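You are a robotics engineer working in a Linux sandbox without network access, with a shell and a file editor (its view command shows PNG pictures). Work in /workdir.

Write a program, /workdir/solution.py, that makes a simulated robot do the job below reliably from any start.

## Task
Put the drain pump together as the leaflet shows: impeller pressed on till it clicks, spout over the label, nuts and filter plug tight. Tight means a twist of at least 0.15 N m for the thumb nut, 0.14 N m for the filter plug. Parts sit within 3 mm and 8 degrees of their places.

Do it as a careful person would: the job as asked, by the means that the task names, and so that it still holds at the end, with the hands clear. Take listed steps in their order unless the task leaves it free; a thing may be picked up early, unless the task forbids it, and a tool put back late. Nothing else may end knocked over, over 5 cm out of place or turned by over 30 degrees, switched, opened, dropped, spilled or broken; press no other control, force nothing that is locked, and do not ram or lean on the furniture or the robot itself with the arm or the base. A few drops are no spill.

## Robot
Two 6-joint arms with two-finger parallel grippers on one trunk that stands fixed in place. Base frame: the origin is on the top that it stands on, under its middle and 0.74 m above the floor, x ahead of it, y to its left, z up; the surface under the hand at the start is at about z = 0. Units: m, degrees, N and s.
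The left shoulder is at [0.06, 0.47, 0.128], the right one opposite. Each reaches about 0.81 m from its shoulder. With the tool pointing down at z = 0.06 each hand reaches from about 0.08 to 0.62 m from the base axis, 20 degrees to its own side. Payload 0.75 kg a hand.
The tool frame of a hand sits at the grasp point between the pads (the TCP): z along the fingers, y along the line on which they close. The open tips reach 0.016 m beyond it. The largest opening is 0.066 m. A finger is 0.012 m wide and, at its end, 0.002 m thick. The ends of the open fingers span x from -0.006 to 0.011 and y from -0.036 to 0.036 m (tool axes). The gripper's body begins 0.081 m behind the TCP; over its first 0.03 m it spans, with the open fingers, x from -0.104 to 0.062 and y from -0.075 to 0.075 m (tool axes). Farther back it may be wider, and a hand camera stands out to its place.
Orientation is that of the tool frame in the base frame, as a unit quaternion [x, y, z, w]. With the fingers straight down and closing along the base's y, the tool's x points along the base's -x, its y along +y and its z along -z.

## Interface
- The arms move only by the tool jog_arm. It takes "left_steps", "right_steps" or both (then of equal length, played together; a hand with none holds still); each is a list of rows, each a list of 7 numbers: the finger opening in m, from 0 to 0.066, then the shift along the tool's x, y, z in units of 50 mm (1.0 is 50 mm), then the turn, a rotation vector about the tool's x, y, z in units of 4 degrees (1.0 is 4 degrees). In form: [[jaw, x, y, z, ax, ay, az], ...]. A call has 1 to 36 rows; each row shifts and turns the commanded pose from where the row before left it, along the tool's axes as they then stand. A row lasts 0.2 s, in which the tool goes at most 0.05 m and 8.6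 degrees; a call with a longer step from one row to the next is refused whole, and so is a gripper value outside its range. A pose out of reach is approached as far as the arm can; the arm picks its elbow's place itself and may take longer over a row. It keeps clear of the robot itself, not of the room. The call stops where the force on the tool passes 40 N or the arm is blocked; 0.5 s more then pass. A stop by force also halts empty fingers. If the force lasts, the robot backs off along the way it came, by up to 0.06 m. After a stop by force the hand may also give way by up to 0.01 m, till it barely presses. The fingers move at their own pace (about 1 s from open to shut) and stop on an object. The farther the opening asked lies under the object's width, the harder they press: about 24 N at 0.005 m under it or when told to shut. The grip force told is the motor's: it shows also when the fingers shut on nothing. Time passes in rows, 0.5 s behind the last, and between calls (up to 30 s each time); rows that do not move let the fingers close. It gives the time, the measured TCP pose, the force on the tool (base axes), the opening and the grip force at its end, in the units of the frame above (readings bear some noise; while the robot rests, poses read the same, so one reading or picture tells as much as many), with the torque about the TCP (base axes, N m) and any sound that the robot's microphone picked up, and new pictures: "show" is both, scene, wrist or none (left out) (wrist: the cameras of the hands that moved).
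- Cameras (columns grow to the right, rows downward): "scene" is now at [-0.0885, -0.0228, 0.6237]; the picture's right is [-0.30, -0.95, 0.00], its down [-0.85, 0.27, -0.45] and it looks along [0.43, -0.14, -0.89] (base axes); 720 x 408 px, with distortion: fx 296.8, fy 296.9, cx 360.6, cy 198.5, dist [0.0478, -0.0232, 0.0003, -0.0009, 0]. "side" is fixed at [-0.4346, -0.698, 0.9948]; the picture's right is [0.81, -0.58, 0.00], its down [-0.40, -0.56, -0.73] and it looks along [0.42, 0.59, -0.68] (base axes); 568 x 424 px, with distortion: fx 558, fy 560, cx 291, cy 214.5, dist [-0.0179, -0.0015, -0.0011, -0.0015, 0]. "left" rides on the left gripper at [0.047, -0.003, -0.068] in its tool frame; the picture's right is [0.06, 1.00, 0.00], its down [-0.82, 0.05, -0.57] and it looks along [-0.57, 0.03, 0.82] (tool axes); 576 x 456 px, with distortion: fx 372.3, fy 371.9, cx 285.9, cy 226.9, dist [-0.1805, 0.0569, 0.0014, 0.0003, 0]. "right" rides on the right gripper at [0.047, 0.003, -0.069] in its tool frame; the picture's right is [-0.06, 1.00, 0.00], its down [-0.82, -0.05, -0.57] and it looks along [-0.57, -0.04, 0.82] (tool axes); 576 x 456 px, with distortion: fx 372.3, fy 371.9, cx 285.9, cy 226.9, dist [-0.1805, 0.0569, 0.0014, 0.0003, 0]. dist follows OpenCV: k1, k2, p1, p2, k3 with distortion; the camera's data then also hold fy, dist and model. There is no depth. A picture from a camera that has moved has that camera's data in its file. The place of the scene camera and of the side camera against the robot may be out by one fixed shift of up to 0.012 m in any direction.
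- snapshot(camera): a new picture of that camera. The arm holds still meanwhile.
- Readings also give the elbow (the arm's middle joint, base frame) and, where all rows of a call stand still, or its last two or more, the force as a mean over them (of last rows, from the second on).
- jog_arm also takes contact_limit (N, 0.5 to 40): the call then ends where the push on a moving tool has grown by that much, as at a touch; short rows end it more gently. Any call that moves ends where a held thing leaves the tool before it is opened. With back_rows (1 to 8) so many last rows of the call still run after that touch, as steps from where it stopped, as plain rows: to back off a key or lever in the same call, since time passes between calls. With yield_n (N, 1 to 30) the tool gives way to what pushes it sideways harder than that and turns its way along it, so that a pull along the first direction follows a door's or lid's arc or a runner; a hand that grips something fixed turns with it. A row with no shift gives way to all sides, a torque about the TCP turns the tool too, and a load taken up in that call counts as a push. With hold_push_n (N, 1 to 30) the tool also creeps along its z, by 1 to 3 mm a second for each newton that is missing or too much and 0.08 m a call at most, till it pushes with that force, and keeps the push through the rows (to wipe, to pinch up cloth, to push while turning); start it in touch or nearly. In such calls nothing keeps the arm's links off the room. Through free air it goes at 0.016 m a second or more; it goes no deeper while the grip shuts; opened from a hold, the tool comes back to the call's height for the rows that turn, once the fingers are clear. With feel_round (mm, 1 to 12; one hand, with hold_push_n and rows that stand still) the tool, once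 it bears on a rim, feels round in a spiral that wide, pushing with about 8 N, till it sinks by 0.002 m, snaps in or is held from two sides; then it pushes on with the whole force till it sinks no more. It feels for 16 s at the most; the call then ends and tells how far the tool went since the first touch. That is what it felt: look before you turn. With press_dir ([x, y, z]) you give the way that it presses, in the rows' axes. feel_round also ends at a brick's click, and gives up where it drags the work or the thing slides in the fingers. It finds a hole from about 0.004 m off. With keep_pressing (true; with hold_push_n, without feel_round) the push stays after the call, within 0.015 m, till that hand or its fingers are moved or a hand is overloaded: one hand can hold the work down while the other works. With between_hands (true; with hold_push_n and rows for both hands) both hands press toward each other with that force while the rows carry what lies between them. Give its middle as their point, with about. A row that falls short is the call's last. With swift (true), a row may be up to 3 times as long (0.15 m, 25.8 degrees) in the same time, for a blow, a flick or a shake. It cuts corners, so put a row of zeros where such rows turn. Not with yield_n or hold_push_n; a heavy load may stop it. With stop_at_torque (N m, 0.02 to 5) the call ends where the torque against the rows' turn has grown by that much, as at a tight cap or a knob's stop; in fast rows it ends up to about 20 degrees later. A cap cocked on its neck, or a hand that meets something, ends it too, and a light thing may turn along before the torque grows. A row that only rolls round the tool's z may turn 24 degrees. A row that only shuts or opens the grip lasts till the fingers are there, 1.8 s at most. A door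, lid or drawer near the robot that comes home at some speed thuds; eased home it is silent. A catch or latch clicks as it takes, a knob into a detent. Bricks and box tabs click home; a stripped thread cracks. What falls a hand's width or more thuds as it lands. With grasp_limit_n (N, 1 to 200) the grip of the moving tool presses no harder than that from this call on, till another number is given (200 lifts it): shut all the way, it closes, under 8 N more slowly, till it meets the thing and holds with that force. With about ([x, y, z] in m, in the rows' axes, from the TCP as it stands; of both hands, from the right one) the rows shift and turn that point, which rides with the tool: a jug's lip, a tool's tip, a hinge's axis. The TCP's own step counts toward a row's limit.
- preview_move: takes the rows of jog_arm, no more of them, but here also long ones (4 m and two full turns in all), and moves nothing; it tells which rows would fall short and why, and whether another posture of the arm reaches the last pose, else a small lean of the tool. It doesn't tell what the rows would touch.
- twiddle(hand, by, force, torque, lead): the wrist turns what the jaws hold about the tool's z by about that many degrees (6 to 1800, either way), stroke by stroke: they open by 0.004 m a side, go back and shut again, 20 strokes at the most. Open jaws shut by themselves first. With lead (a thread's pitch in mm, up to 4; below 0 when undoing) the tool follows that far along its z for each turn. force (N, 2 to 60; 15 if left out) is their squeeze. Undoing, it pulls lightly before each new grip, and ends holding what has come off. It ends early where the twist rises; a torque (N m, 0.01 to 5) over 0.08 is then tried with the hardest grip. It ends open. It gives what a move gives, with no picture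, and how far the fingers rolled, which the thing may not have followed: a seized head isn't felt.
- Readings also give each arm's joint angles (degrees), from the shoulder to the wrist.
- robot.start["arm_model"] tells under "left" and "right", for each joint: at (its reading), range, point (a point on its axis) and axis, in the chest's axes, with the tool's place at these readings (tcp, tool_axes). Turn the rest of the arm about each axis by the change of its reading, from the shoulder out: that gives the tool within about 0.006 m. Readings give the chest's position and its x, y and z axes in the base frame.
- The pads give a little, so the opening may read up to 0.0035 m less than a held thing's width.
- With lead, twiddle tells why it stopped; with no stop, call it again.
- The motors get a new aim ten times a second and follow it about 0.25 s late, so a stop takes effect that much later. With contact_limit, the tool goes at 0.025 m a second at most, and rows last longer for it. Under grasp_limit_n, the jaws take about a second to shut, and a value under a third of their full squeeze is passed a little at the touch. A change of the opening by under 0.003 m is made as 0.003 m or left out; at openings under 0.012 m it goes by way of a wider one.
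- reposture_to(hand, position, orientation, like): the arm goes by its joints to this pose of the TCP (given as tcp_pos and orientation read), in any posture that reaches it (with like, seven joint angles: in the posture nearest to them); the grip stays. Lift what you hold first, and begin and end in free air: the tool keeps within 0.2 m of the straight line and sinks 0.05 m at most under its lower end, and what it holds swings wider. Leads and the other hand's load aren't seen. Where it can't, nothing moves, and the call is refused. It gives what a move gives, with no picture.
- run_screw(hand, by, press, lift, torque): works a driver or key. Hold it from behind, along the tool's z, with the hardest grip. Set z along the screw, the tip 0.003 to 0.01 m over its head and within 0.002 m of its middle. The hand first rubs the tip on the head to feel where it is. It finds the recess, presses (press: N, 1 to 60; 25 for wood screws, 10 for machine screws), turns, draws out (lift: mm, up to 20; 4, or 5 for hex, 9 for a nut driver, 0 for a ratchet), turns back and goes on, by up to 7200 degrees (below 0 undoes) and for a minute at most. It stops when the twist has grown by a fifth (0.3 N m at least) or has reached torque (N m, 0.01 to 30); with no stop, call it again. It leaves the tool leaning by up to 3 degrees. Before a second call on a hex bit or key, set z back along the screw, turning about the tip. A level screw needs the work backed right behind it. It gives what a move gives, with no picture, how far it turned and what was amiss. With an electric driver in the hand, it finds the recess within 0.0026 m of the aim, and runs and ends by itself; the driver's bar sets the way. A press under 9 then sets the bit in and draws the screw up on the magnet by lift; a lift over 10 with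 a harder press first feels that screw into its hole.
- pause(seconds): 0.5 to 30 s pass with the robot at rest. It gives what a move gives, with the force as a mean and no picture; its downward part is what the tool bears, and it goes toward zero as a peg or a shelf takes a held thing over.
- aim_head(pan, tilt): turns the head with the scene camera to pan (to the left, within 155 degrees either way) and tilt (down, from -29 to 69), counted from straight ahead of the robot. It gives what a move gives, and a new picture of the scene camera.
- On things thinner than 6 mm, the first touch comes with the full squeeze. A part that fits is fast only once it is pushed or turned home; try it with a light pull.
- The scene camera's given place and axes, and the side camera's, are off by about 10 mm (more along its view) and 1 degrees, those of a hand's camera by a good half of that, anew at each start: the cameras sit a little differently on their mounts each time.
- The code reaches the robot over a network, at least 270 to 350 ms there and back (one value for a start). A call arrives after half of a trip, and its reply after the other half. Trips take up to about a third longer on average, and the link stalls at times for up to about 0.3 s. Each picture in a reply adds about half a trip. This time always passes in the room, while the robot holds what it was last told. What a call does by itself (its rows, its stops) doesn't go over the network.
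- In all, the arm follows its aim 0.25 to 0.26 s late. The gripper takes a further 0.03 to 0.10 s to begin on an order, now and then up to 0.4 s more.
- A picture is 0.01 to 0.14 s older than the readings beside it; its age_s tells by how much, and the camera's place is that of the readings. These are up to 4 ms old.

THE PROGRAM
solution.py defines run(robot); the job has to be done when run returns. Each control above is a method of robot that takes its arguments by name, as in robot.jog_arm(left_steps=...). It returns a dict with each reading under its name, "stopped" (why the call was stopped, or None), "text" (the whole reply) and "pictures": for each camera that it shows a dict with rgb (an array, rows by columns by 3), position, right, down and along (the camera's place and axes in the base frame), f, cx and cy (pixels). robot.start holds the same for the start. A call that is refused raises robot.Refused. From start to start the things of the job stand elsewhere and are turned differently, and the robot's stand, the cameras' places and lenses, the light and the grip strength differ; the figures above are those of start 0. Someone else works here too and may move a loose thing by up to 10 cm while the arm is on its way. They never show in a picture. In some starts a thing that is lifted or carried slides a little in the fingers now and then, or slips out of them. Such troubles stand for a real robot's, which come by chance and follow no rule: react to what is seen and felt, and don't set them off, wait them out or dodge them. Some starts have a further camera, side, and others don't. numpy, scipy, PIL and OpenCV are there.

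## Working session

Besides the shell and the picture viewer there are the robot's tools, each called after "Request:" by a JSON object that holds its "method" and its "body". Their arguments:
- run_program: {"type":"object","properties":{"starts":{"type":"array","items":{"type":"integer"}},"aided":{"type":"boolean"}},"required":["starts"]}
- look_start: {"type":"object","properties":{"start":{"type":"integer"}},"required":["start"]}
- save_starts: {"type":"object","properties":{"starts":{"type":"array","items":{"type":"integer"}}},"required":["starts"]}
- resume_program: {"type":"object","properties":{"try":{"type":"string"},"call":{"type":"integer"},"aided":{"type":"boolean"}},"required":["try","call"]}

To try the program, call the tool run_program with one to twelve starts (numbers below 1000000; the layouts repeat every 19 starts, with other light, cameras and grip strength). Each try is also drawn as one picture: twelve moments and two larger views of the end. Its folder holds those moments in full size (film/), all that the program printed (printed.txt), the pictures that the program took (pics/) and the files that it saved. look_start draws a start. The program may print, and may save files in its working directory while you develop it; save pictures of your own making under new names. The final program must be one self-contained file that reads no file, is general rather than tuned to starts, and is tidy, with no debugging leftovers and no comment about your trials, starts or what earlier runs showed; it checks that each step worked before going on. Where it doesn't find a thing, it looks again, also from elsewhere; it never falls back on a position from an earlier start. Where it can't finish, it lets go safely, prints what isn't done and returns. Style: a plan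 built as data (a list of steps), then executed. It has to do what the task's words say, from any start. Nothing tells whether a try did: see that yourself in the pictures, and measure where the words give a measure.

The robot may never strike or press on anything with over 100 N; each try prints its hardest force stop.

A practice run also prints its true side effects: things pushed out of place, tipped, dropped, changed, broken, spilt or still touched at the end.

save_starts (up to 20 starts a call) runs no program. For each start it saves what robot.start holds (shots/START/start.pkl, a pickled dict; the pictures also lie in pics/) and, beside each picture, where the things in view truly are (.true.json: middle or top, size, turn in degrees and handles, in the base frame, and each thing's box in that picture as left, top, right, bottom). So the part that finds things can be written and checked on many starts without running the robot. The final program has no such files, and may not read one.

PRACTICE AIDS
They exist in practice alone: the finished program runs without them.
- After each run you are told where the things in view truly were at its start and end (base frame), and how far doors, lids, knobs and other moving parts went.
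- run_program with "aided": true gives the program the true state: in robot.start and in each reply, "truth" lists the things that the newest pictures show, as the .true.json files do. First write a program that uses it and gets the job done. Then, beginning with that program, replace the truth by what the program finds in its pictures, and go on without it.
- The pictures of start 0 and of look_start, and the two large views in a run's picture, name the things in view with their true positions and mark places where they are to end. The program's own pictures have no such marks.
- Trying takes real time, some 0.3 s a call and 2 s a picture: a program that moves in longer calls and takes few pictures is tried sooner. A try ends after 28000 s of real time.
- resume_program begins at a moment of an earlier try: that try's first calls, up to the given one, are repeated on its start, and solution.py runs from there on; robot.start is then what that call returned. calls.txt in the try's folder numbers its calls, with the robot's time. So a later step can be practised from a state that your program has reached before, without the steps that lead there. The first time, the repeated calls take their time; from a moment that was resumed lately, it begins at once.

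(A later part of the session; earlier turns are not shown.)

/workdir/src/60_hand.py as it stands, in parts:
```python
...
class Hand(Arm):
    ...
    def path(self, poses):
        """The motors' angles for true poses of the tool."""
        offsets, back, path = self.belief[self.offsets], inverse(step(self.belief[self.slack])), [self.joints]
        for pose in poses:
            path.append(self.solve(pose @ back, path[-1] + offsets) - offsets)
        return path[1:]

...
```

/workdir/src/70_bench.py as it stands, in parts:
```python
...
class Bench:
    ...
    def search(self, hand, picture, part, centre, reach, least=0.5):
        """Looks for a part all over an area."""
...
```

View /workdir/pics/last.png

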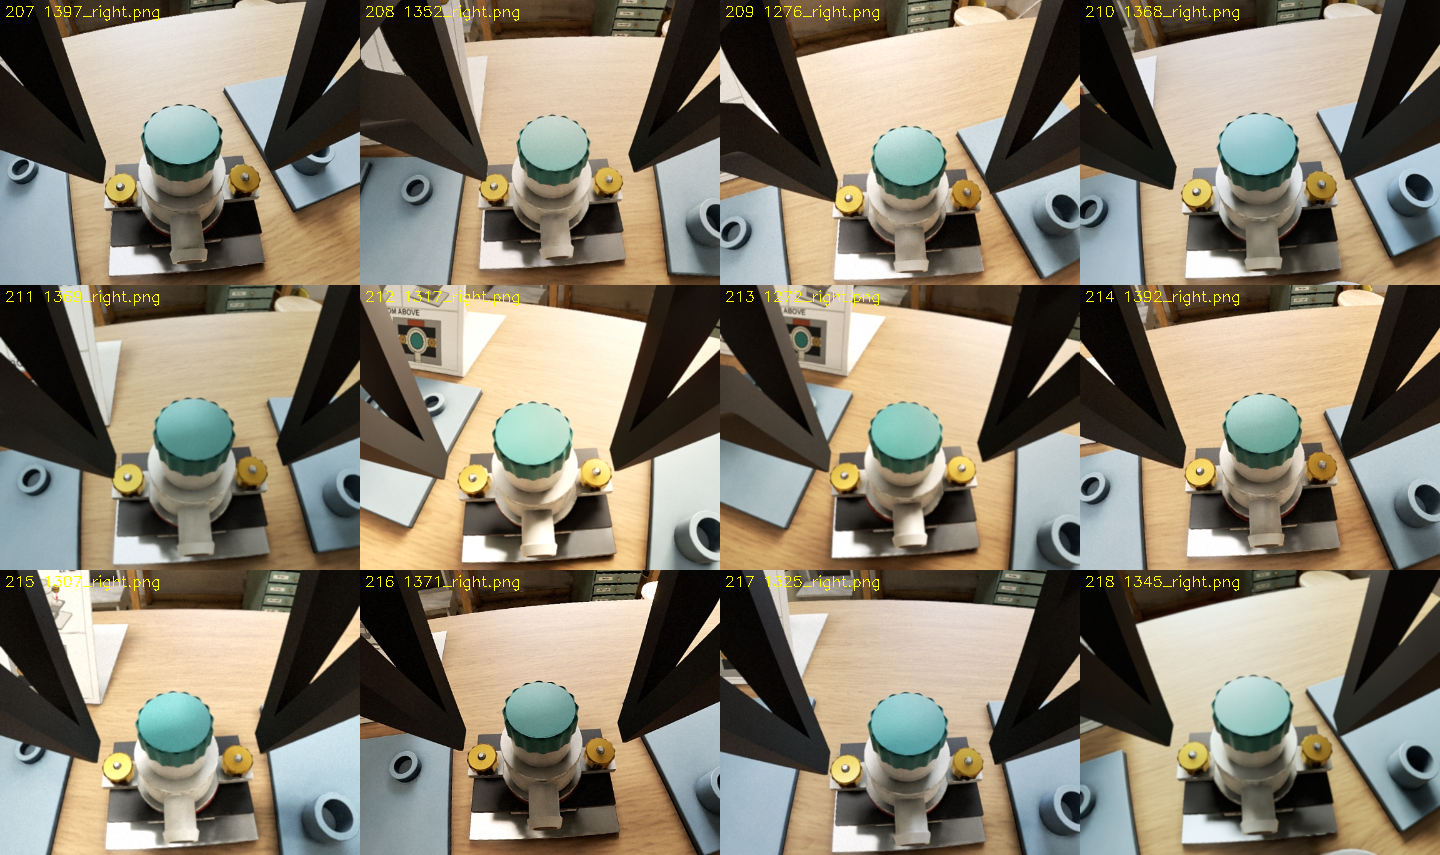

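Request:
{"method": "run_program", "body": {"starts": [219,220,221,222,223,224,225,226,227,228,229,230]}}

```text
start 219: the program ran to its end; ended at 2350 s after 1336 calls; force stops 0; side effects: none; picture: runs/048_start219/film.png
truly, at the start (base frame, m): pump motor middle [0.134, 0.02, 0.044], turned -107.0 degrees; rotor middle [0.18, 0.2, 0.041], turned -90.0 degrees; bearing plate middle [0.08, 0.31, 0.018], turned -90.0 degrees; shaft seal middle [0.08, 0.25, 0.016], turned -90.0 degrees; gasket ring middle [0.18, 0.295, 0.022], turned -90.0 degrees; pump housing middle [0.176, -0.219, 0.044], turned -92.0 degrees; impeller middle [0.08, 0.19, 0.018], turned -90.0 degrees; thumb nut middle [0.075, -0.195, 0.019], turned -2.0 degrees; thumb nut middle [0.073, -0.25, 0.019], turned -2.0 degrees; filter plug middle [0.082, -0.13, 0.036], turned -2.0 degrees; pump leaflet middle [0.381, 0.369, 0.133], turned -92.0 degrees; rotor board middle [0.13, 0.25, 0.012], turned -90.0 degrees; housing board middle [0.13, -0.187, 0.021], turned -92.0 degrees
truly, at the end (base frame, m): pump motor middle [0.132, 0.02, 0.044], turned -116.0 degrees; rotor middle [0.132, 0.02, 0.056], turned -119.0 degrees; bearing plate middle [0.132, 0.02, 0.063], turned -89.0 degrees; shaft seal middle [0.132, 0.02, 0.074], turned -119.0 degrees; gasket ring middle [0.133, 0.02, 0.059], turned 151.0 degrees; pump housing middle [0.123, 0.025, 0.095], turned -117.0 degrees; impeller middle [0.132, 0.02, 0.085], turned -73.0 degrees; thumb nut middle [0.112, -0.022, 0.077], turned 56.0 degrees; thumb nut middle [0.153, 0.062, 0.076], turned 169.0 degrees; filter plug middle [0.132, 0.02, 0.123], turned 4.0 degrees; pump leaflet middle [0.381, 0.369, 0.133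], turned -92.0 degrees; rotor board middle [0.13, 0.25, 0.012], turned -90.0 degrees; housing board middle [0.13, -0.187, 0.021], turned -92.0 degrees
press the impeller on till it clicks: the impeller is not where it was
The pump is put together.

start 220: the program ran to its end; ended at 2276 s after 1293 calls; force stops 0; side effects: none; picture: runs/048_start220/film.png
truly, at the start (base frame, m): pump motor middle [0.14, 0.019, 0.044], turned -100.0 degrees; rotor middle [0.18, 0.2, 0.041], turned -90.0 degrees; bearing plate middle [0.08, 0.31, 0.018], turned -90.0 degrees; shaft seal middle [0.08, 0.25, 0.016], turned -90.0 degrees; gasket ring middle [0.18, 0.295, 0.022], turned -90.0 degrees; pump housing middle [0.177, -0.22, 0.044], turned -90.0 degrees; impeller middle [0.08, 0.19, 0.018], turned -90.0 degrees; thumb nut middle [0.075, -0.2, 0.019], turned 0.0 degrees; thumb nut middle [0.075, -0.255, 0.019], turned 0.0 degrees; filter plug middle [0.08, -0.135, 0.036], turned 0.0 degrees; pump leaflet middle [0.395, 0.349, 0.133], turned -90.0 degrees; rotor board middle [0.13, 0.25, 0.012], turned -90.0 degrees; housing board middle [0.13, -0.19, 0.021], turned -90.0 degrees
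truly, at the end (base frame, m): pump motor middle [0.14, 0.019, 0.044], turned -103.0 degrees; rotor middle [0.14, 0.019, 0.056], turned -108.0 degrees; bearing plate middle [0.14, 0.019, 0.063], turned -59.0 degrees; shaft seal middle [0.14, 0.019, 0.074], turned -107.0 degrees; gasket ring middle [0.14, 0.02, 0.059], turned 168.0 degrees; pump housing middle [0.128, 0.021, 0.095], turned -103.0 degrees; impeller middle [0.14, 0.019, 0.085], turned -151.0 degrees; thumb nut middle [0.13, -0.027, 0.076], turned 86.0 degrees; thumb nut middle [0.151, 0.064, 0.076], turned -173.0 degrees; filter plug middle [0.139, 0.018, 0.123], turned 32.0 degrees; pump leaflet middle [0.395, 0.349, 0.133], turned -90.0 degrees; rotor board middle [0.13, 0.25, 0.012], turned -90.0 degrees; housing board middle [0.13, -0.19, 0.021], turned -90.0 degrees
press the impeller on till it clicks: the impeller is not where it was
The pump is put together.

start 221: the program ran to its end; ended at 2083 s after 1196 calls; force stops 0; side effects: none; picture: runs/048_start221/film.png
truly, at the start (base frame, m): pump motor middle [0.14, 0.038, 0.044], turned -71.0 degrees; rotor middle [0.18, 0.2, 0.041], turned -90.0 degrees; bearing plate middle [0.08, 0.31, 0.018], turned -90.0 degrees; shaft seal middle [0.08, 0.25, 0.016], turned -90.0 degrees; gasket ring middle [0.18, 0.295, 0.022], turned -90.0 degrees; pump housing middle [0.196, -0.212, 0.044], turned -88.0 degrees; impeller middle [0.08, 0.19, 0.018], turned -90.0 degrees; thumb nut middle [0.094, -0.196, 0.019], turned 2.0 degrees; thumb nut middle [0.096, -0.251, 0.019], turned 2.0 degrees; filter plug middle [0.096, -0.131, 0.036], turned 2.0 degrees; pump leaflet middle [0.366, 0.359, 0.133], turned -84.0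 degrees; rotor board middle [0.13, 0.25, 0.012], turned -90.0 degrees; housing board middle [0.148, -0.184, 0.021], turned -88.0 degrees
truly, at the end (base frame, m): pump motor middle [0.14, 0.038, 0.044], turned -73.0 degrees; rotor middle [0.139, 0.038, 0.056], turned -77.0 degrees; bearing plate middle [0.14, 0.038, 0.063], turned -29.0 degrees; shaft seal middle [0.139, 0.038, 0.074], turned -77.0 degrees; gasket ring middle [0.139, 0.039, 0.059], turned -163.0 degrees; pump housing middle [0.129, 0.035, 0.095], turned -73.0 degrees; impeller middle [0.139, 0.038, 0.085], turned -122.0 degrees; thumb nut middle [0.153, -0.007, 0.076], turned 92.0 degrees; thumb nut middle [0.126, 0.083, 0.076], turned -127.0 degrees; filter plug middle [0.139, 0.038, 0.123], turned 62.0 degrees; pump leaflet middle [0.366, 0.359, 0.133], turned -84.0 degrees; rotor board middle [0.13, 0.25, 0.012], turned -90.0 degrees; housing board middle [0.148, -0.184, 0.021], turned -88.0 degrees
The pump is put together.

start 222: the program ran to its end; ended at 2325 s after 1356 calls; force stops 0; side effects: none; picture: runs/048_start222/film.png
truly, at the start (base frame, m): pump motor middle [0.137, 0.047, 0.044], turned -80.0 degrees; rotor middle [0.18, 0.2, 0.041], turned -90.0 degrees; bearing plate middle [0.08, 0.31, 0.018], turned -90.0 degrees; shaft seal middle [0.08, 0.25, 0.016], turned -90.0 degrees; gasket ring middle [0.18, 0.295, 0.022], turned -90.0 degrees; pump housing middle [0.177, -0.22, 0.044], turned -90.0 degrees; impeller middle [0.08, 0.19, 0.018], turned -90.0 degrees; thumb nut middle [0.075, -0.2, 0.019], turned 0.0 degrees; thumb nut middle [0.075, -0.255, 0.019], turned 0.0 degrees; filter plug middle [0.08, -0.135, 0.036], turned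 0.0 degrees; pump leaflet middle [0.386, 0.355, 0.133], turned -91.0 degrees; rotor board middle [0.13, 0.25, 0.012], turned -90.0 degrees; housing board middle [0.13, -0.19, 0.021], turned -90.0 degrees
truly, at the end (base frame, m): pump motor middle [0.135, 0.046, 0.044], turned -89.0 degrees; rotor middle [0.134, 0.045, 0.056], turned -93.0 degrees; bearing plate middle [0.135, 0.046, 0.063], turned -63.0 degrees; shaft seal middle [0.134, 0.046, 0.074], turned -90.0 degrees; gasket ring middle [0.134, 0.046, 0.059], turned -173.0 degrees; pump housing middle [0.123, 0.047, 0.095], turned -89.0 degrees; impeller middle [0.134, 0.045, 0.085], turned -139.0 degrees; thumb nut middle [0.135, -0.001, 0.076], turned 52.0 degrees; thumb nut middle [0.134, 0.093, 0.076], turned -141.0 degrees; filter plug middle [0.134, 0.047, 0.123], turned 33.0 degrees; pump leaflet middle [0.386, 0.355, 0.133], turned -91.0 degrees; rotor board middle [0.13, 0.25, 0.012], turned -90.0 degrees; housing board middle [0.13, -0.19, 0.021], turned -90.0 degrees
The pump is put together.

start 223: the program ran to its end; ended at 2189 s after 1245 calls; force stops 0; side effects: none; picture: runs/048_start223/film.png
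truly, at the start (base frame, m): pump motor middle [0.123, 0.048, 0.044], turned -92.0 degrees; rotor middle [0.18, 0.2, 0.041], turned -90.0 degrees; bearing plate middle [0.08, 0.31, 0.018], turned -90.0 degrees; shaft seal middle [0.08, 0.25, 0.016], turned -90.0 degrees; gasket ring middle [0.18, 0.295, 0.022], turned -90.0 degrees; pump housing middle [0.187, -0.231, 0.044], turned -95.0 degrees; impeller middle [0.08, 0.19, 0.018], turned -90.0 degrees; thumb nut middle [0.087, -0.203, 0.019], turned -5.0 degrees; thumb nut middle [0.083, -0.258, 0.019], turned -5.0 degrees; filter plug middle [0.098, -0.139, 0.036], turned -5.0 degrees; pump leaflet middle [0.36, 0.323, 0.133], turned -89.0 degrees; rotor board middle [0.13, 0.25, 0.012], turned -90.0 degrees; housing board middle [0.143, -0.197, 0.021], turned -95.0 degrees
truly, at the end (base frame, m): pump motor middle [0.122, 0.048, 0.044], turned -95.0 degrees; rotor middle [0.121, 0.048, 0.056], turned -96.0 degrees; bearing plate middle [0.121, 0.048, 0.063], turned -72.0 degrees; gasket ring middle [0.121, 0.048, 0.059], turned -177.0 degrees; pump housing middle [0.111, 0.049, 0.095], turned -95.0 degrees; impeller middle [0.121, 0.048, 0.085], turned -140.0 degrees; thumb nut middle [0.125, 0.095, 0.076], turned 164.0 degrees; thumb nut middle [0.118, 0.001, 0.076], turned 90.0 degrees; filter plug middle [0.122, 0.049, 0.123], turned 51.0 degrees; pump leaflet middle [0.36, 0.323, 0.133], turned -89.0 degrees; rotor board middle [0.13, 0.25, 0.012], turned -90.0 degrees; housing board middle [0.143, -0.197, 0.021], turned -95.0 degrees
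The pump is put together.

start 224: the program ran to its end; ended at 2292 s after 1372 calls; force stops 0; side effects: none; picture: runs/048_start224/film.png
truly, at the start (base frame, m): pump motor middle [0.14, 0.045, 0.044], turned -79.0 degrees; rotor middle [0.18, 0.2, 0.041], turned -90.0 degrees; bearing plate middle [0.08, 0.31, 0.018], turned -90.0 degrees; shaft seal middle [0.08, 0.25, 0.016], turned -90.0 degrees; gasket ring middle [0.18, 0.295, 0.022], turned -90.0 degrees; pump housing middle [0.18, -0.215, 0.044], turned -93.0 degrees; impeller middle [0.08, 0.19, 0.018], turned -90.0 degrees; thumb nut middle [0.079, -0.19, 0.019], turned -3.0 degrees; thumb nut middle [0.077, -0.245, 0.019], turned -3.0 degrees; filter plug middle [0.088, -0.126, 0.036], turned -3.0 degrees; pump leaflet middle [0.357, 0.338, 0.133], turned -86.0 degrees; housing board middle [0.135, -0.183, 0.021], turned -93.0 degrees
truly, at the end (base frame, m): pump motor middle [0.139, 0.045, 0.044], turned -81.0 degrees; rotor middle [0.14, 0.045, 0.056], turned -93.0 degrees; bearing plate middle [0.14, 0.045, 0.063], turned -34.0 degrees; shaft seal middle [0.139, 0.045, 0.074], turned -77.0 degrees; gasket ring middle [0.139, 0.046, 0.059], turned -171.0 degrees; pump housing middle [0.127, 0.044, 0.095], turned -81.0 degrees; impeller middle [0.14, 0.045, 0.085], turned -127.0 degrees; thumb nut middle [0.147, -0.002, 0.076], turned 59.0 degrees; thumb nut middle [0.132, 0.091, 0.076], turned -114.0 degrees; filter plug middle [0.138, 0.045, 0.123], turned 53.0 degrees; pump leaflet middle [0.357, 0.338, 0.133], turned -86.0 degrees; rotor board middle [0.13, 0.25, 0.012], turned -90.0 degrees; housing board middle [0.135, -0.183, 0.021], turned -93.0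 degrees
put the rotor in: the rotor has slipped out of the fingers
run the left nut down: the left nut is not where it was
The pump is put together.

start 225: the program ran to its end; ended at 2206 s after 1239 calls; force stops 0; side effects: none; picture: runs/048_start225/film.png
truly, at the start (base frame, m): pump motor middle [0.195, -0.018, 0.044], turned -83.0 degrees; rotor middle [0.218, 0.139, 0.041], turned -92.0 degrees; bearing plate middle [0.122, 0.253, 0.018], turned -92.0 degrees; shaft seal middle [0.12, 0.193, 0.016], turned -92.0 degrees; gasket ring middle [0.222, 0.234, 0.022], turned -92.0 degrees; pump housing middle [0.227, -0.27, 0.044], turned -90.0 degrees; impeller middle [0.118, 0.133, 0.018], turned -92.0 degrees; thumb nut middle [0.125, -0.25, 0.019], turned 0.0 degrees; thumb nut middle [0.125, -0.305, 0.019], turned 0.0 degrees; filter plug middle [0.13, -0.185, 0.036], turned 0.0 degrees; pump leaflet middle [0.391, 0.33, 0.133], turned -88.0 degrees; rotor board middle [0.17, 0.191, 0.012], turned -92.0 degrees; housing board middle [0.18, -0.24, 0.021], turned -90.0 degrees
truly, at the end (base frame, m): pump motor middle [0.195, -0.02, 0.044], turned -87.0 degrees; rotor middle [0.195, -0.021, 0.056], turned -83.0 degrees; bearing plate middle [0.195, -0.02, 0.063], turned -87.0 degrees; shaft seal middle [0.195, -0.02, 0.074], turned -80.0 degrees; gasket ring middle [0.195, -0.019, 0.059], turned -176.0 degrees; pump housing middle [0.184, -0.02, 0.095], turned -87.0 degrees; impeller middle [0.195, -0.021, 0.085], turned -132.0 degrees; thumb nut middle [0.198, -0.067, 0.077], turned 62.0 degrees; thumb nut middle [0.193, 0.027, 0.076], turned -142.0 degrees; filter plug middle [0.195, -0.019, 0.123], turned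 39.0 degrees; pump leaflet middle [0.391, 0.33, 0.133], turned -88.0 degrees; housing board middle [0.18, -0.24, 0.021], turned -90.0 degrees; rotor board middle [0.17, 0.191, 0.012], turned -92.0 degrees
The pump is put together.

start 226: the program ran to its end; ended at 2470 s after 1389 calls; force stops 0; side effects: none; picture: runs/048_start226/film.png
truly, at the start (base frame, m): pump motor middle [0.226, 0.037, 0.044], turned -102.0 degrees; rotor middle [0.33, 0.2, 0.041], turned -90.0 degrees; bearing plate middle [0.23, 0.31, 0.018], turned -90.0 degrees; shaft seal middle [0.23, 0.25, 0.016], turned -90.0 degrees; gasket ring middle [0.33, 0.295, 0.022], turned -90.0 degrees; pump housing middle [0.33, -0.213, 0.044], turned -92.0 degrees; impeller middle [0.23, 0.19, 0.018], turned -90.0 degrees; thumb nut middle [0.229, -0.19, 0.019], turned -2.0 degrees; thumb nut middle [0.227, -0.245, 0.019], turned -2.0 degrees; filter plug middle [0.236, -0.125, 0.036], turned -2.0 degrees; pump leaflet middle [0.504, 0.401, 0.133], turned -89.0 degrees; housing board middle [0.284, -0.182, 0.021], turned -92.0 degrees; rotor board middle [0.28, 0.25, 0.012], turned -90.0 degrees
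truly, at the end (base frame, m): pump motor middle [0.226, 0.036, 0.044], turned -103.0 degrees; rotor middle [0.225, 0.035, 0.056], turned -106.0 degrees; bearing plate middle [0.225, 0.035, 0.063], turned -97.0 degrees; shaft seal middle [0.225, 0.035, 0.074], turned -108.0 degrees; gasket ring middle [0.226, 0.035, 0.059], turned 178.0 degrees; pump housing middle [0.215, 0.039, 0.095], turned -103.0 degrees; impeller middle [0.225, 0.035, 0.085], turned -152.0 degrees; thumb nut middle [0.215, -0.01, 0.076], turned 83.0 degrees; thumb nut middle [0.237, 0.081, 0.076], turned 46.0 degrees; filter plug middle [0.225, 0.037, 0.123], turned 18.0 degrees; rotor board middle [0.28, 0.25, 0.012], turned -90.0 degrees; housing board middle [0.284, -0.182, 0.021], turned -92.0 degrees; pump leaflet middle [0.504, 0.401, 0.133], turned -89.0 degrees
run the left nut down: the left nut has slipped out of the fingers
The pump is put together.

start 227: the program ran to its end; ended at 2331 s after 1339 calls; force stops 0; side effects: none; picture: runs/048_start227/film.png
truly, at the start (base frame, m): pump motor middle [0.142, 0.051, 0.044], turned -89.0 degrees; rotor middle [0.174, 0.198, 0.041], turned -93.0 degrees; bearing plate middle [0.079, 0.312, 0.018], turned -93.0 degrees; shaft seal middle [0.076, 0.252, 0.016], turned -93.0 degrees; gasket ring middle [0.178, 0.293, 0.022], turned -93.0 degrees; pump housing middle [0.187, -0.223, 0.044], turned -100.0 degrees; impeller middle [0.073, 0.192, 0.018], turned -93.0 degrees; thumb nut middle [0.09, -0.185, 0.019], turned -10.0 degrees; thumb nut middle [0.08, -0.239, 0.019], turned -10.0 degrees; filter plug middle [0.107, -0.122, 0.036], turned -10.0 degrees; pump leaflet middle [0.348, 0.345, 0.133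], turned -89.0 degrees; rotor board middle [0.126, 0.25, 0.012], turned -93.0 degrees; housing board middle [0.146, -0.185, 0.021], turned -100.0 degrees
truly, at the end (base frame, m): pump motor middle [0.141, 0.05, 0.044], turned -96.0 degrees; rotor middle [0.14, 0.05, 0.056], turned -99.0 degrees; bearing plate middle [0.14, 0.051, 0.063], turned -70.0 degrees; shaft seal middle [0.14, 0.051, 0.074], turned -98.0 degrees; gasket ring middle [0.141, 0.052, 0.059], turned 174.0 degrees; pump housing middle [0.13, 0.052, 0.095], turned -96.0 degrees; impeller middle [0.14, 0.05, 0.085], turned -143.0 degrees; thumb nut middle [0.136, 0.004, 0.076], turned 44.0 degrees; thumb nut middle [0.146, 0.097, 0.076], turned 52.0 degrees; filter plug middle [0.141, 0.051, 0.123], turned 39.0 degrees; pump leaflet middle [0.348, 0.345, 0.133], turned -89.0 degrees; rotor board middle [0.126, 0.25, 0.012], turned -93.0 degrees; housing board middle [0.146, -0.185, 0.021], turned -100.0 degrees
run the left nut down: the left nut is not where it was
The pump is put together.

start 228: the program ran to its end; ended at 2275 s after 1296 calls; force stops 0; side effects: none; picture: runs/048_start228/film.png
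truly, at the start (base frame, m): pump motor middle [0.19, -0.032, 0.044], turned -101.0 degrees; rotor middle [0.23, 0.15, 0.041], turned -90.0 degrees; bearing plate middle [0.13, 0.26, 0.018], turned -90.0 degrees; shaft seal middle [0.13, 0.2, 0.016], turned -90.0 degrees; gasket ring middle [0.23, 0.245, 0.022], turned -90.0 degrees; pump housing middle [0.227, -0.27, 0.044], turned -90.0 degrees; impeller middle [0.13, 0.14, 0.018], turned -90.0 degrees; thumb nut middle [0.125, -0.25, 0.019], turned 0.0 degrees; thumb nut middle [0.125, -0.305, 0.019], turned 0.0 degrees; filter plug middle [0.13, -0.185, 0.036], turned 0.0 degrees; pump leaflet middle [0.403, 0.309, 0.133], turned -89.0 degrees; rotor board middle [0.18, 0.2, 0.012], turned -90.0 degrees; housing board middle [0.18, -0.24, 0.021], turned -90.0 degrees
truly, at the end (base frame, m): pump motor middle [0.186, -0.032, 0.044], turned -109.0 degrees; rotor middle [0.186, -0.032, 0.056], turned -112.0 degrees; bearing plate middle [0.186, -0.032, 0.063], turned -109.0 degrees; shaft seal middle [0.186, -0.032, 0.074], turned -114.0 degrees; gasket ring middle [0.187, -0.031, 0.059], turned 162.0 degrees; pump housing middle [0.176, -0.027, 0.095], turned -109.0 degrees; impeller middle [0.186, -0.032, 0.085], turned -67.0 degrees; thumb nut middle [0.202, 0.013, 0.076], turned -165.0 degrees; thumb nut middle [0.171, -0.076, 0.076], turned 69.0 degrees; filter plug middle [0.187, -0.031, 0.123], turned 13.0 degrees; pump leaflet middle [0.403, 0.309, 0.133], turned -89.0 degrees; housing board middle [0.18, -0.24, 0.021], turned -90.0 degrees; rotor board middle [0.18, 0.2, 0.012], turned -90.0 degrees
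The pump is put together.

start 229: the program ran to its end; ended at 2573 s after 1473 calls; force stops 0; side effects: none; picture: runs/048_start229/film.png
truly, at the start (base frame, m): pump motor middle [0.127, 0.025, 0.044], turned -101.0 degrees; rotor middle [0.18, 0.2, 0.041], turned -90.0 degrees; bearing plate middle [0.08, 0.31, 0.018], turned -90.0 degrees; shaft seal middle [0.08, 0.25, 0.016], turned -90.0 degrees; gasket ring middle [0.18, 0.295, 0.022], turned -90.0 degrees; pump housing middle [0.188, -0.223, 0.044], turned -92.0 degrees; impeller middle [0.08, 0.19, 0.018], turned -90.0 degrees; thumb nut middle [0.087, -0.199, 0.019], turned -2.0 degrees; thumb nut middle [0.085, -0.254, 0.019], turned -2.0 degrees; filter plug middle [0.094, -0.134, 0.036], turned -2.0 degrees; pump leaflet middle [0.387, 0.336, 0.133], turned -93.0 degrees; rotor board middle [0.13, 0.25, 0.012], turned -90.0 degrees; housing board middle [0.142, -0.191, 0.021], turned -92.0 degrees
truly, at the end (base frame, m): pump motor middle [0.125, 0.025, 0.044], turned -102.0 degrees; rotor middle [0.125, 0.025, 0.056], turned -104.0 degrees; bearing plate middle [0.125, 0.026, 0.063], turned -104.0 degrees; shaft seal middle [0.124, 0.025, 0.074], turned -115.0 degrees; gasket ring middle [0.126, 0.026, 0.059], turned 173.0 degrees; pump housing middle [0.114, 0.026, 0.095], turned -102.0 degrees; impeller middle [0.125, 0.025, 0.085], turned -148.0 degrees; thumb nut middle [0.135, 0.071, 0.076], turned 79.0 degrees; thumb nut middle [0.115, -0.021, 0.076], turned 57.0 degrees; filter plug middle [0.125, 0.024, 0.123], turned 33.0 degrees; pump leaflet middle [0.387, 0.336, 0.133], turned -93.0 degrees; rotor board middle [0.13, 0.25, 0.012], turned -90.0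 degrees; housing board middle [0.142, -0.191, 0.021], turned -92.0 degrees
put the bearing plate on: the bearing plate is not where it was
run the left nut down: the left nut has slipped out of the fingers
run the left nut down: the left nut has slipped out of the fingers
The pump is put together.

start 230: the program ran to its end; ended at 11428 s after 2076 calls; force stops 0; side effects: none; picture: runs/048_start230/film.png
truly, at the start (base frame, m): pump motor middle [0.13, 0.036, 0.044], turned -94.0 degrees; rotor middle [0.18, 0.2, 0.041], turned -90.0 degrees; bearing plate middle [0.08, 0.31, 0.018], turned -90.0 degrees; shaft seal middle [0.08, 0.25, 0.016], turned -90.0 degrees; gasket ring middle [0.18, 0.295, 0.022], turned -90.0 degrees; pump housing middle [0.186, -0.224, 0.044], turned -97.0 degrees; impeller middle [0.08, 0.19, 0.018], turned -90.0 degrees; thumb nut middle [0.087, -0.192, 0.019], turned -7.0 degrees; thumb nut middle [0.08, -0.246, 0.019], turned -7.0 degrees; filter plug middle [0.1, -0.128, 0.036], turned -7.0 degrees; pump leaflet middle [0.367, 0.316, 0.133], turned -96.0 degrees; rotor board middle [0.13, 0.25, 0.012], turned -90.0 degrees; housing board middle [0.143, -0.189, 0.021], turned -97.0 degrees
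truly, at the end (base frame, m): pump motor middle [0.13, 0.037, 0.044], turned -94.0 degrees; rotor middle [0.13, 0.036, 0.056], turned -100.0 degrees; bearing plate middle [0.13, 0.037, 0.063], turned -66.0 degrees; shaft seal middle [0.13, 0.036, 0.074], turned -99.0 degrees; gasket ring middle [0.131, 0.038, 0.059], turned 176.0 degrees; pump housing middle [0.186, -0.224, 0.044], turned -97.0 degrees; impeller middle [0.13, 0.036, 0.085], turned -143.0 degrees; thumb nut middle [0.087, -0.192, 0.019], turned -7.0 degrees; thumb nut middle [0.08, -0.246, 0.019], turned -7.0 degrees; filter plug middle [0.1, -0.128, 0.036], turned -7.0 degrees; pump leaflet middle [0.367, 0.316, 0.133], turned -96.0 degrees; rotor board middle [0.13, 0.25, 0.012], turned -90.0 degrees; housing board middle [0.143, -0.189, 0.021], turned -97.0 degrees
put the housing on, its spout over the label: the housing is out of sight
put the housing on, its spout over the label: the housing is out of sight
put the housing on, its spout over the label: the housing is out of sight
put the housing on, its spout over the label: the housing is out of sight
put the housing on, its spout over the label: the housing is out of sight
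put the housing on, its spout over the label: the housing is out of sight
put the housing on, its spout over the label: the housing is out of sight
put the housing on, its spout over the label: the housing is out of sight
Not done: put the housing on, its spout over the label; run the right nut down; run the left nut down; tighten the left nut; tighten the right nut; go over the left nut again; screw the filter plug in; tighten the filter plug
```

```bash
cd /workdir; ls runs/048_start230/pics | sort -n | grep right.png | head -14 | tr '\n' ' '; python3 - <<'E'
import glob,cv2,numpy as np,os
fs=sorted(glob.glob('/workdir/runs/048_start230/pics/*right.png'),key=lambda f:int(os.path.basename(f).split('_')[0]))
fs=[f for f in fs if not os.path.basename(f).startswith('000')][:6]
ims=[]
for f in fs:
    im=cv2.imread(f)[::-1,::-1].copy();cv2.putText(im,os.path.basename(f),(4,16),0,.5,(255,0,0),1);ims.append(im)
cv2.imwrite('/workdir/pics/m230.png',np.vstack([np.hstack(ims[k:k+3]) for k in (0,3)]))
E
```

```text
000_right.png 406_right.png 410_right.png 415_right.png 419_right.png 424_right.png 428_right.png 432_right.png 437_right.png 441_right.png 446_right.png 450_right.png 454_right.png 459_right.png 
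```

View /workdir/pics/m230.png

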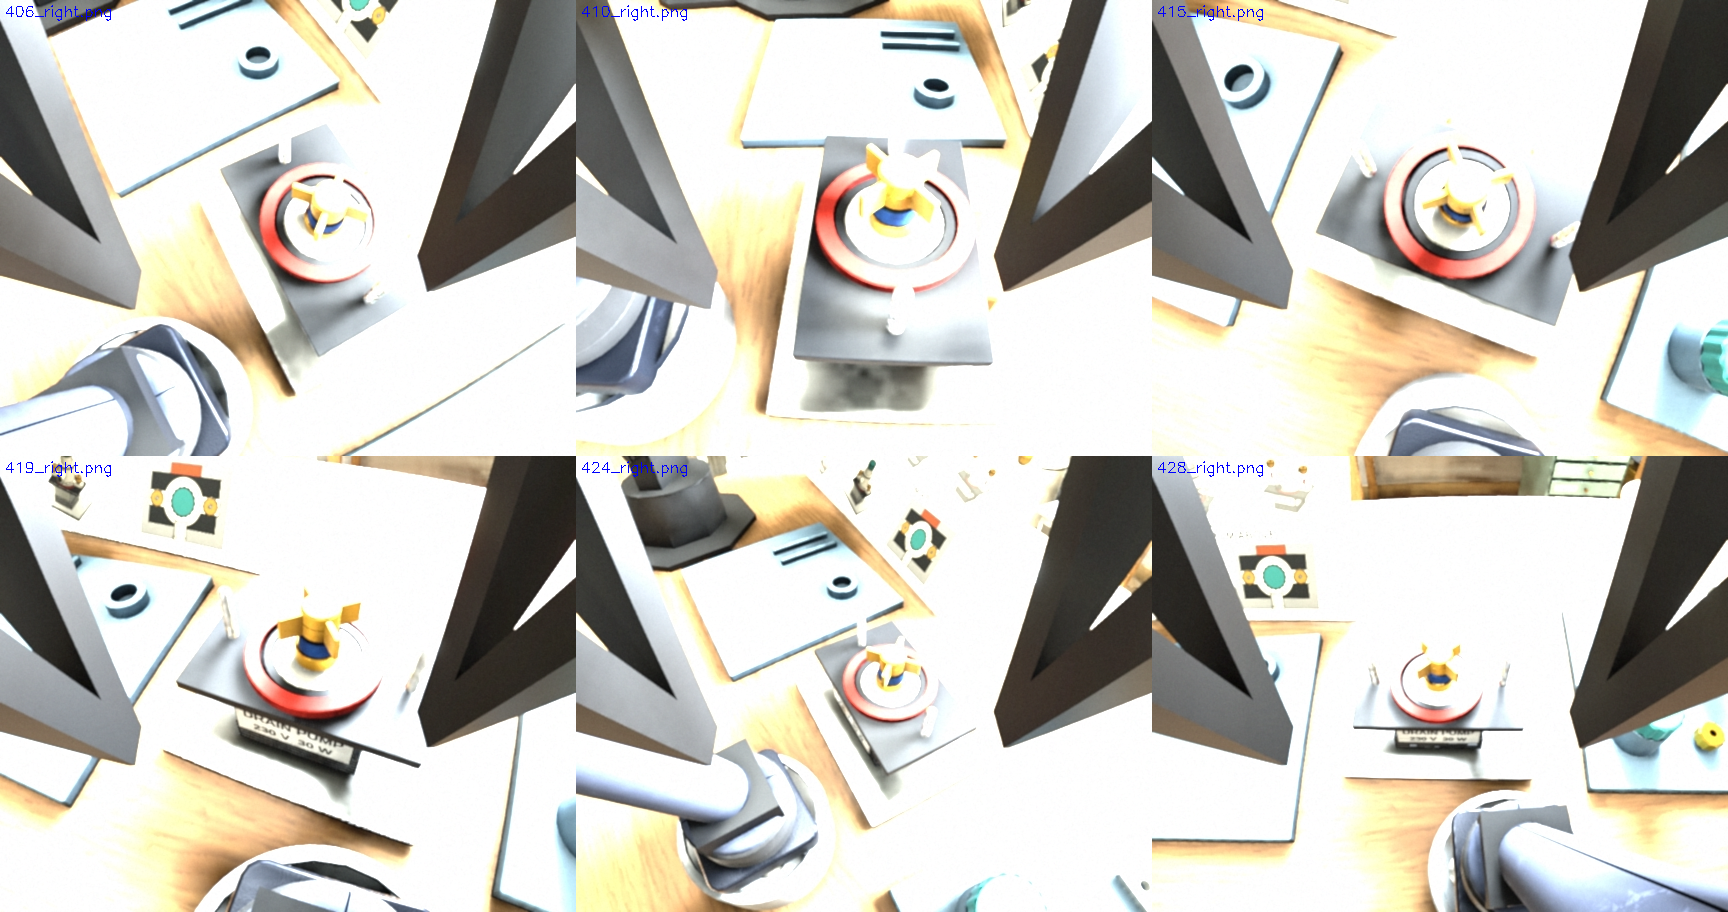

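```bash
cd /workdir; ls runs/048_start230/pics | sort -n | head -12 | tr '\n' ' '; cat runs/048_start230/pics/432_right.json; python3 - <<'E'
import glob,cv2,numpy as np,os
D='/workdir/runs/048_start230/pics/'
al=sorted(glob.glob(D+'*.png'),key=lambda f:int(os.path.basename(f).split('_')[0]))
print(len(al))
R=[f for f in al if 'right' in f];L=[f for f in al if 'left' in f]
print([round((cv2.imread(f).min(2)>245).mean(),2) for f in R[::12]])
print([round((cv2.imread(f).min(2)>245).mean(),2) for f in L[::20]])
fs=[D+'000_right.png',D+'000_left.png',L[2],D+'432_right.png',D+'437_right.png',D+'441_right.png']
ims=[]
for f in fs:
    im=cv2.imread(f)[::-1,::-1].copy();cv2.putText(im,os.path.basename(f),(4,16),0,.5,(255,0,0),1);ims.append(im)
cv2.imwrite('/workdir/pics/m230.png',np.vstack([np.hstack(ims[k:k+3]) for k in (0,3)]))
E
```

```text
000_left.json 000_left.png 000_right.json 000_right.png 000_scene.json 000_scene.png 000_side.json 000_side.png 013_left.json 013_left.png 018_left.json 018_left.png {"position": [0.0278, -0.1669, 0.2685], "right": [0.0765, 0.9963, -0.0378], "down": [0.9448, -0.0603, 0.3222], "along": [0.3187, -0.0604, -0.9459], "f": 372.3, "cx": 285.9, "cy": 226.9, "fy": 371.9, "dist": [-0.1805, 0.0569, 0.0014, 0.0003, 0], "model": "radial", "age_s": 0.043}476
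[np.float64(0.49), np.float64(0.72), np.float64(0.67), np.float64(0.7), np.float64(0.52), np.float64(0.66), np.float64(0.72), np.float64(0.58), np.float64(0.58), np.float64(0.71), np.float64(0.52), np.float64(0.64), np.float64(0.65), np.float64(0.65), np.float64(0.75), np.float64(0.62), np.float64(0.59), np.float64(0.69), np.float64(0.47), np.float64(0.71), np.float64(0.62)]
[np.float64(0.0), np.float64(0.0), np.float64(0.0), np.float64(0.0), np.float64(0.0), np.float64(0.0), np.float64(0.0), np.float64(0.0), np.float64(0.0), np.float64(0.0), np.float64(0.0), np.float64(0.0)]
```

View /workdir/pics/m230.png

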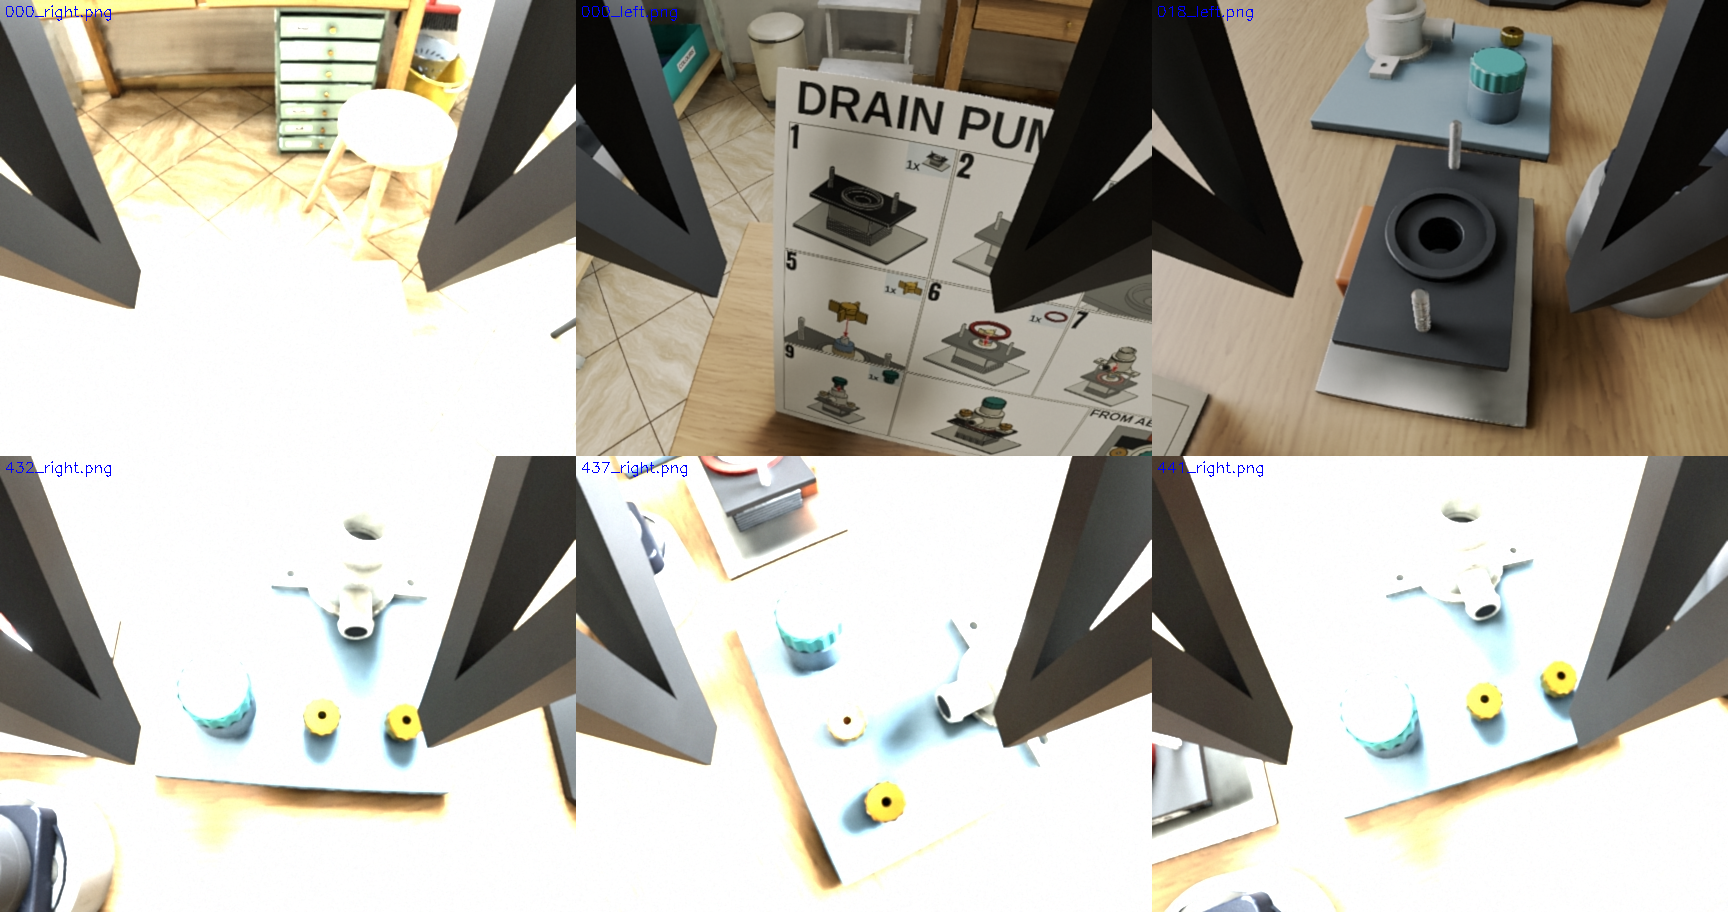

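Request:
{"method": "save_starts", "body": {"starts": [230,300,301,302,303,304,305,306,307,308,309,310,311,312,313,314,315,316,317,318]}}

```text
shots/230: start.pkl, pics/000_scene.true.json, pics/000_right.true.json, pics/000_left.true.json, pics/000_side.true.json
shots/300: start.pkl, pics/000_scene.true.json, pics/000_right.true.json, pics/000_left.true.json, pics/000_side.true.json
shots/301: start.pkl, pics/000_scene.true.json, pics/000_right.true.json, pics/000_left.true.json, pics/000_side.true.json
shots/302: start.pkl, pics/000_scene.true.json, pics/000_right.true.json, pics/000_left.true.json, pics/000_side.true.json
shots/303: start.pkl, pics/000_scene.true.json, pics/000_right.true.json, pics/000_left.true.json, pics/000_side.true.json
shots/304: start.pkl, pics/000_scene.true.json, pics/000_right.true.json, pics/000_left.true.json, pics/000_side.true.json
shots/305: start.pkl, pics/000_scene.true.json, pics/000_right.true.json, pics/000_left.true.json, pics/000_side.true.json
shots/306: start.pkl, pics/000_scene.true.json, pics/000_right.true.json, pics/000_left.true.json, pics/000_side.true.json
shots/307: start.pkl, pics/000_scene.true.json, pics/000_right.true.json, pics/000_left.true.json, pics/000_side.true.json
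shots/308: start.pkl, pics/000_scene.true.json, pics/000_right.true.json, pics/000_left.true.json, pics/000_side.true.json
shots/309: start.pkl, pics/000_scene.true.json, pics/000_right.true.json, pics/000_left.true.json, pics/000_side.true.json
shots/310: start.pkl, pics/000_scene.true.json, pics/000_right.true.json, pics/000_left.true.json, pics/000_side.true.json
shots/311: start.pkl, pics/000_scene.true.json, pics/000_right.true.json, pics/000_left.true.json, pics/000_side.true.json
shots/312: start.pkl, pics/000_scene.true.json, pics/000_right.true.json, pics/000_left.true.json, pics/000_side.true.json
shots/313: start.pkl, pics/000_scene.true.json, pics/000_right.true.json, pics/000_left.true.json, pics/000_side.true.json
shots/314: start.pkl, pics/000_scene.true.json, pics/000_right.true.json, pics/000_left.true.json, pics/000_side.true.json
shots/315: start.pkl, pics/000_scene.true.json, pics/000_right.true.json, pics/000_left.true.json, pics/000_side.true.json
shots/316: start.pkl, pics/000_scene.true.json, pics/000_right.true.json, pics/000_left.true.json, pics/000_side.true.json
shots/317: start.pkl, pics/000_scene.true.json, pics/000_right.true.json, pics/000_left.true.json, pics/000_side.true.json
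shots/318: start.pkl, pics/000_scene.true.json, pics/000_right.true.json, pics/000_left.true.json, pics/000_side.true.json
```

```bash
cd /workdir; cat > dev/expo.py <<'E'
import glob,cv2,numpy as np,re
seen={}
for d in glob.glob('/workdir/runs/*_start*')+glob.glob('/workdir/shots/*'):
    n=int(re.search(r'(\d+)$',d)[1])
    if n in seen: continue
    r=[]
    for c in ('left','right','scene'):
        f=sorted(glob.glob(f'{d}/pics/*{c}.png'))
        if not f or '000_' not in f[0]: break
        im=cv2.imread(f[0]);r+=[round(float((im.min(2)>245).mean()),2),int(im.mean())]
    else: seen[n]=r
print(len(seen),'starts')
for k,c in enumerate(('left','right','scene')):
    o=sorted(seen,key=lambda n:-seen[n][2*k+1])
    print(c,[(n,*seen[n][2*k:2*k+2]) for n in o[:9]],'... darkest',[(n,seen[n][2*k+1]) for n in o[-5:]],'median',seen[o[len(o)//2]][2*k+1])
E
python3 dev/expo.py
```

```text
86 starts
left [(95, 0.25, 164), (212, 0.02, 162), (93, 0.17, 157), (8, 0.13, 154), (312, 0.19, 153), (7, 0.0, 152), (227, 0.2, 149), (309, 0.18, 149), (302, 0.0, 142)] ... darkest [(300, 95), (216, 93), (55, 93), (78, 91), (218, 80)] median 119
right [(230, 0.49, 198), (6, 0.01, 156), (78, 0.05, 145), (1, 0.01, 145), (219, 0.0, 144), (212, 0.01, 144), (303, 0.0, 144), (311, 0.02, 144), (215, 0.0, 142)] ... darkest [(13, 100), (14, 100), (110, 99), (226, 98), (79, 96)] median 120
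scene [(308, 0.03, 160), (1, 0.01, 157), (302, 0.03, 156), (6, 0.0, 153), (307, 0.0, 152), (12, 0.0, 151), (225, 0.0, 149), (105, 0.0, 148), (317, 0.01, 148)] ... darkest [(79, 113), (55, 112), (304, 112), (13, 109), (216, 106)] median 134
```

```bash
cd /workdir && grep -c "out of sight\|out of reach" runs/04[1-8]_*/printed.txt | grep -v ':0'; python3 - <<'E'
import glob,cv2,numpy as np,os
out=[]
for d in sorted(glob.glob('/workdir/runs/04[5678]_start*')):
    for c in ('left','right'):
        fs=sorted(glob.glob(f'{d}/pics/*{c}.png'),key=lambda f:int(os.path.basename(f).split('_')[0]))[1:]
        if not fs: continue
        s=[(cv2.imread(f,cv2.IMREAD_REDUCED_COLOR_2).min(2)>245).mean() for f in fs[:100:4]]
        out.append((round(float(np.max(s)),2),round(float(np.median(s)),2),d[-3:],c))
print(len(out),sorted(out)[::-1][:10])
D='/workdir/runs/048_start223/pics/'
R=sorted(glob.glob(D+'*right.png'),key=lambda f:int(os.path.basename(f).split('_')[0]))
cv2.imwrite('/workdir/pics/m223.png',np.hstack([cv2.imread(f)[::-1,::-1][60:380,130:450] for f in R[1:4]]))
E
```

```text
runs/041_start28/printed.txt:4
runs/043_start54/printed.txt:1
runs/048_start230/printed.txt:8
96 [(0.73, 0.62, '230', 'right'), (0.31, 0.17, 't78', 'right'), (0.2, 0.03, 't86', 'left'), (0.16, 0.02, '212', 'left'), (0.13, 0.01, '109', 'right'), (0.11, 0.01, '229', 'left'), (0.09, 0.02, 't86', 'right'), (0.09, 0.02, '227', 'left'), (0.09, 0.01, '109', 'left'), (0.08, 0.02, 't92', 'left')]
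```

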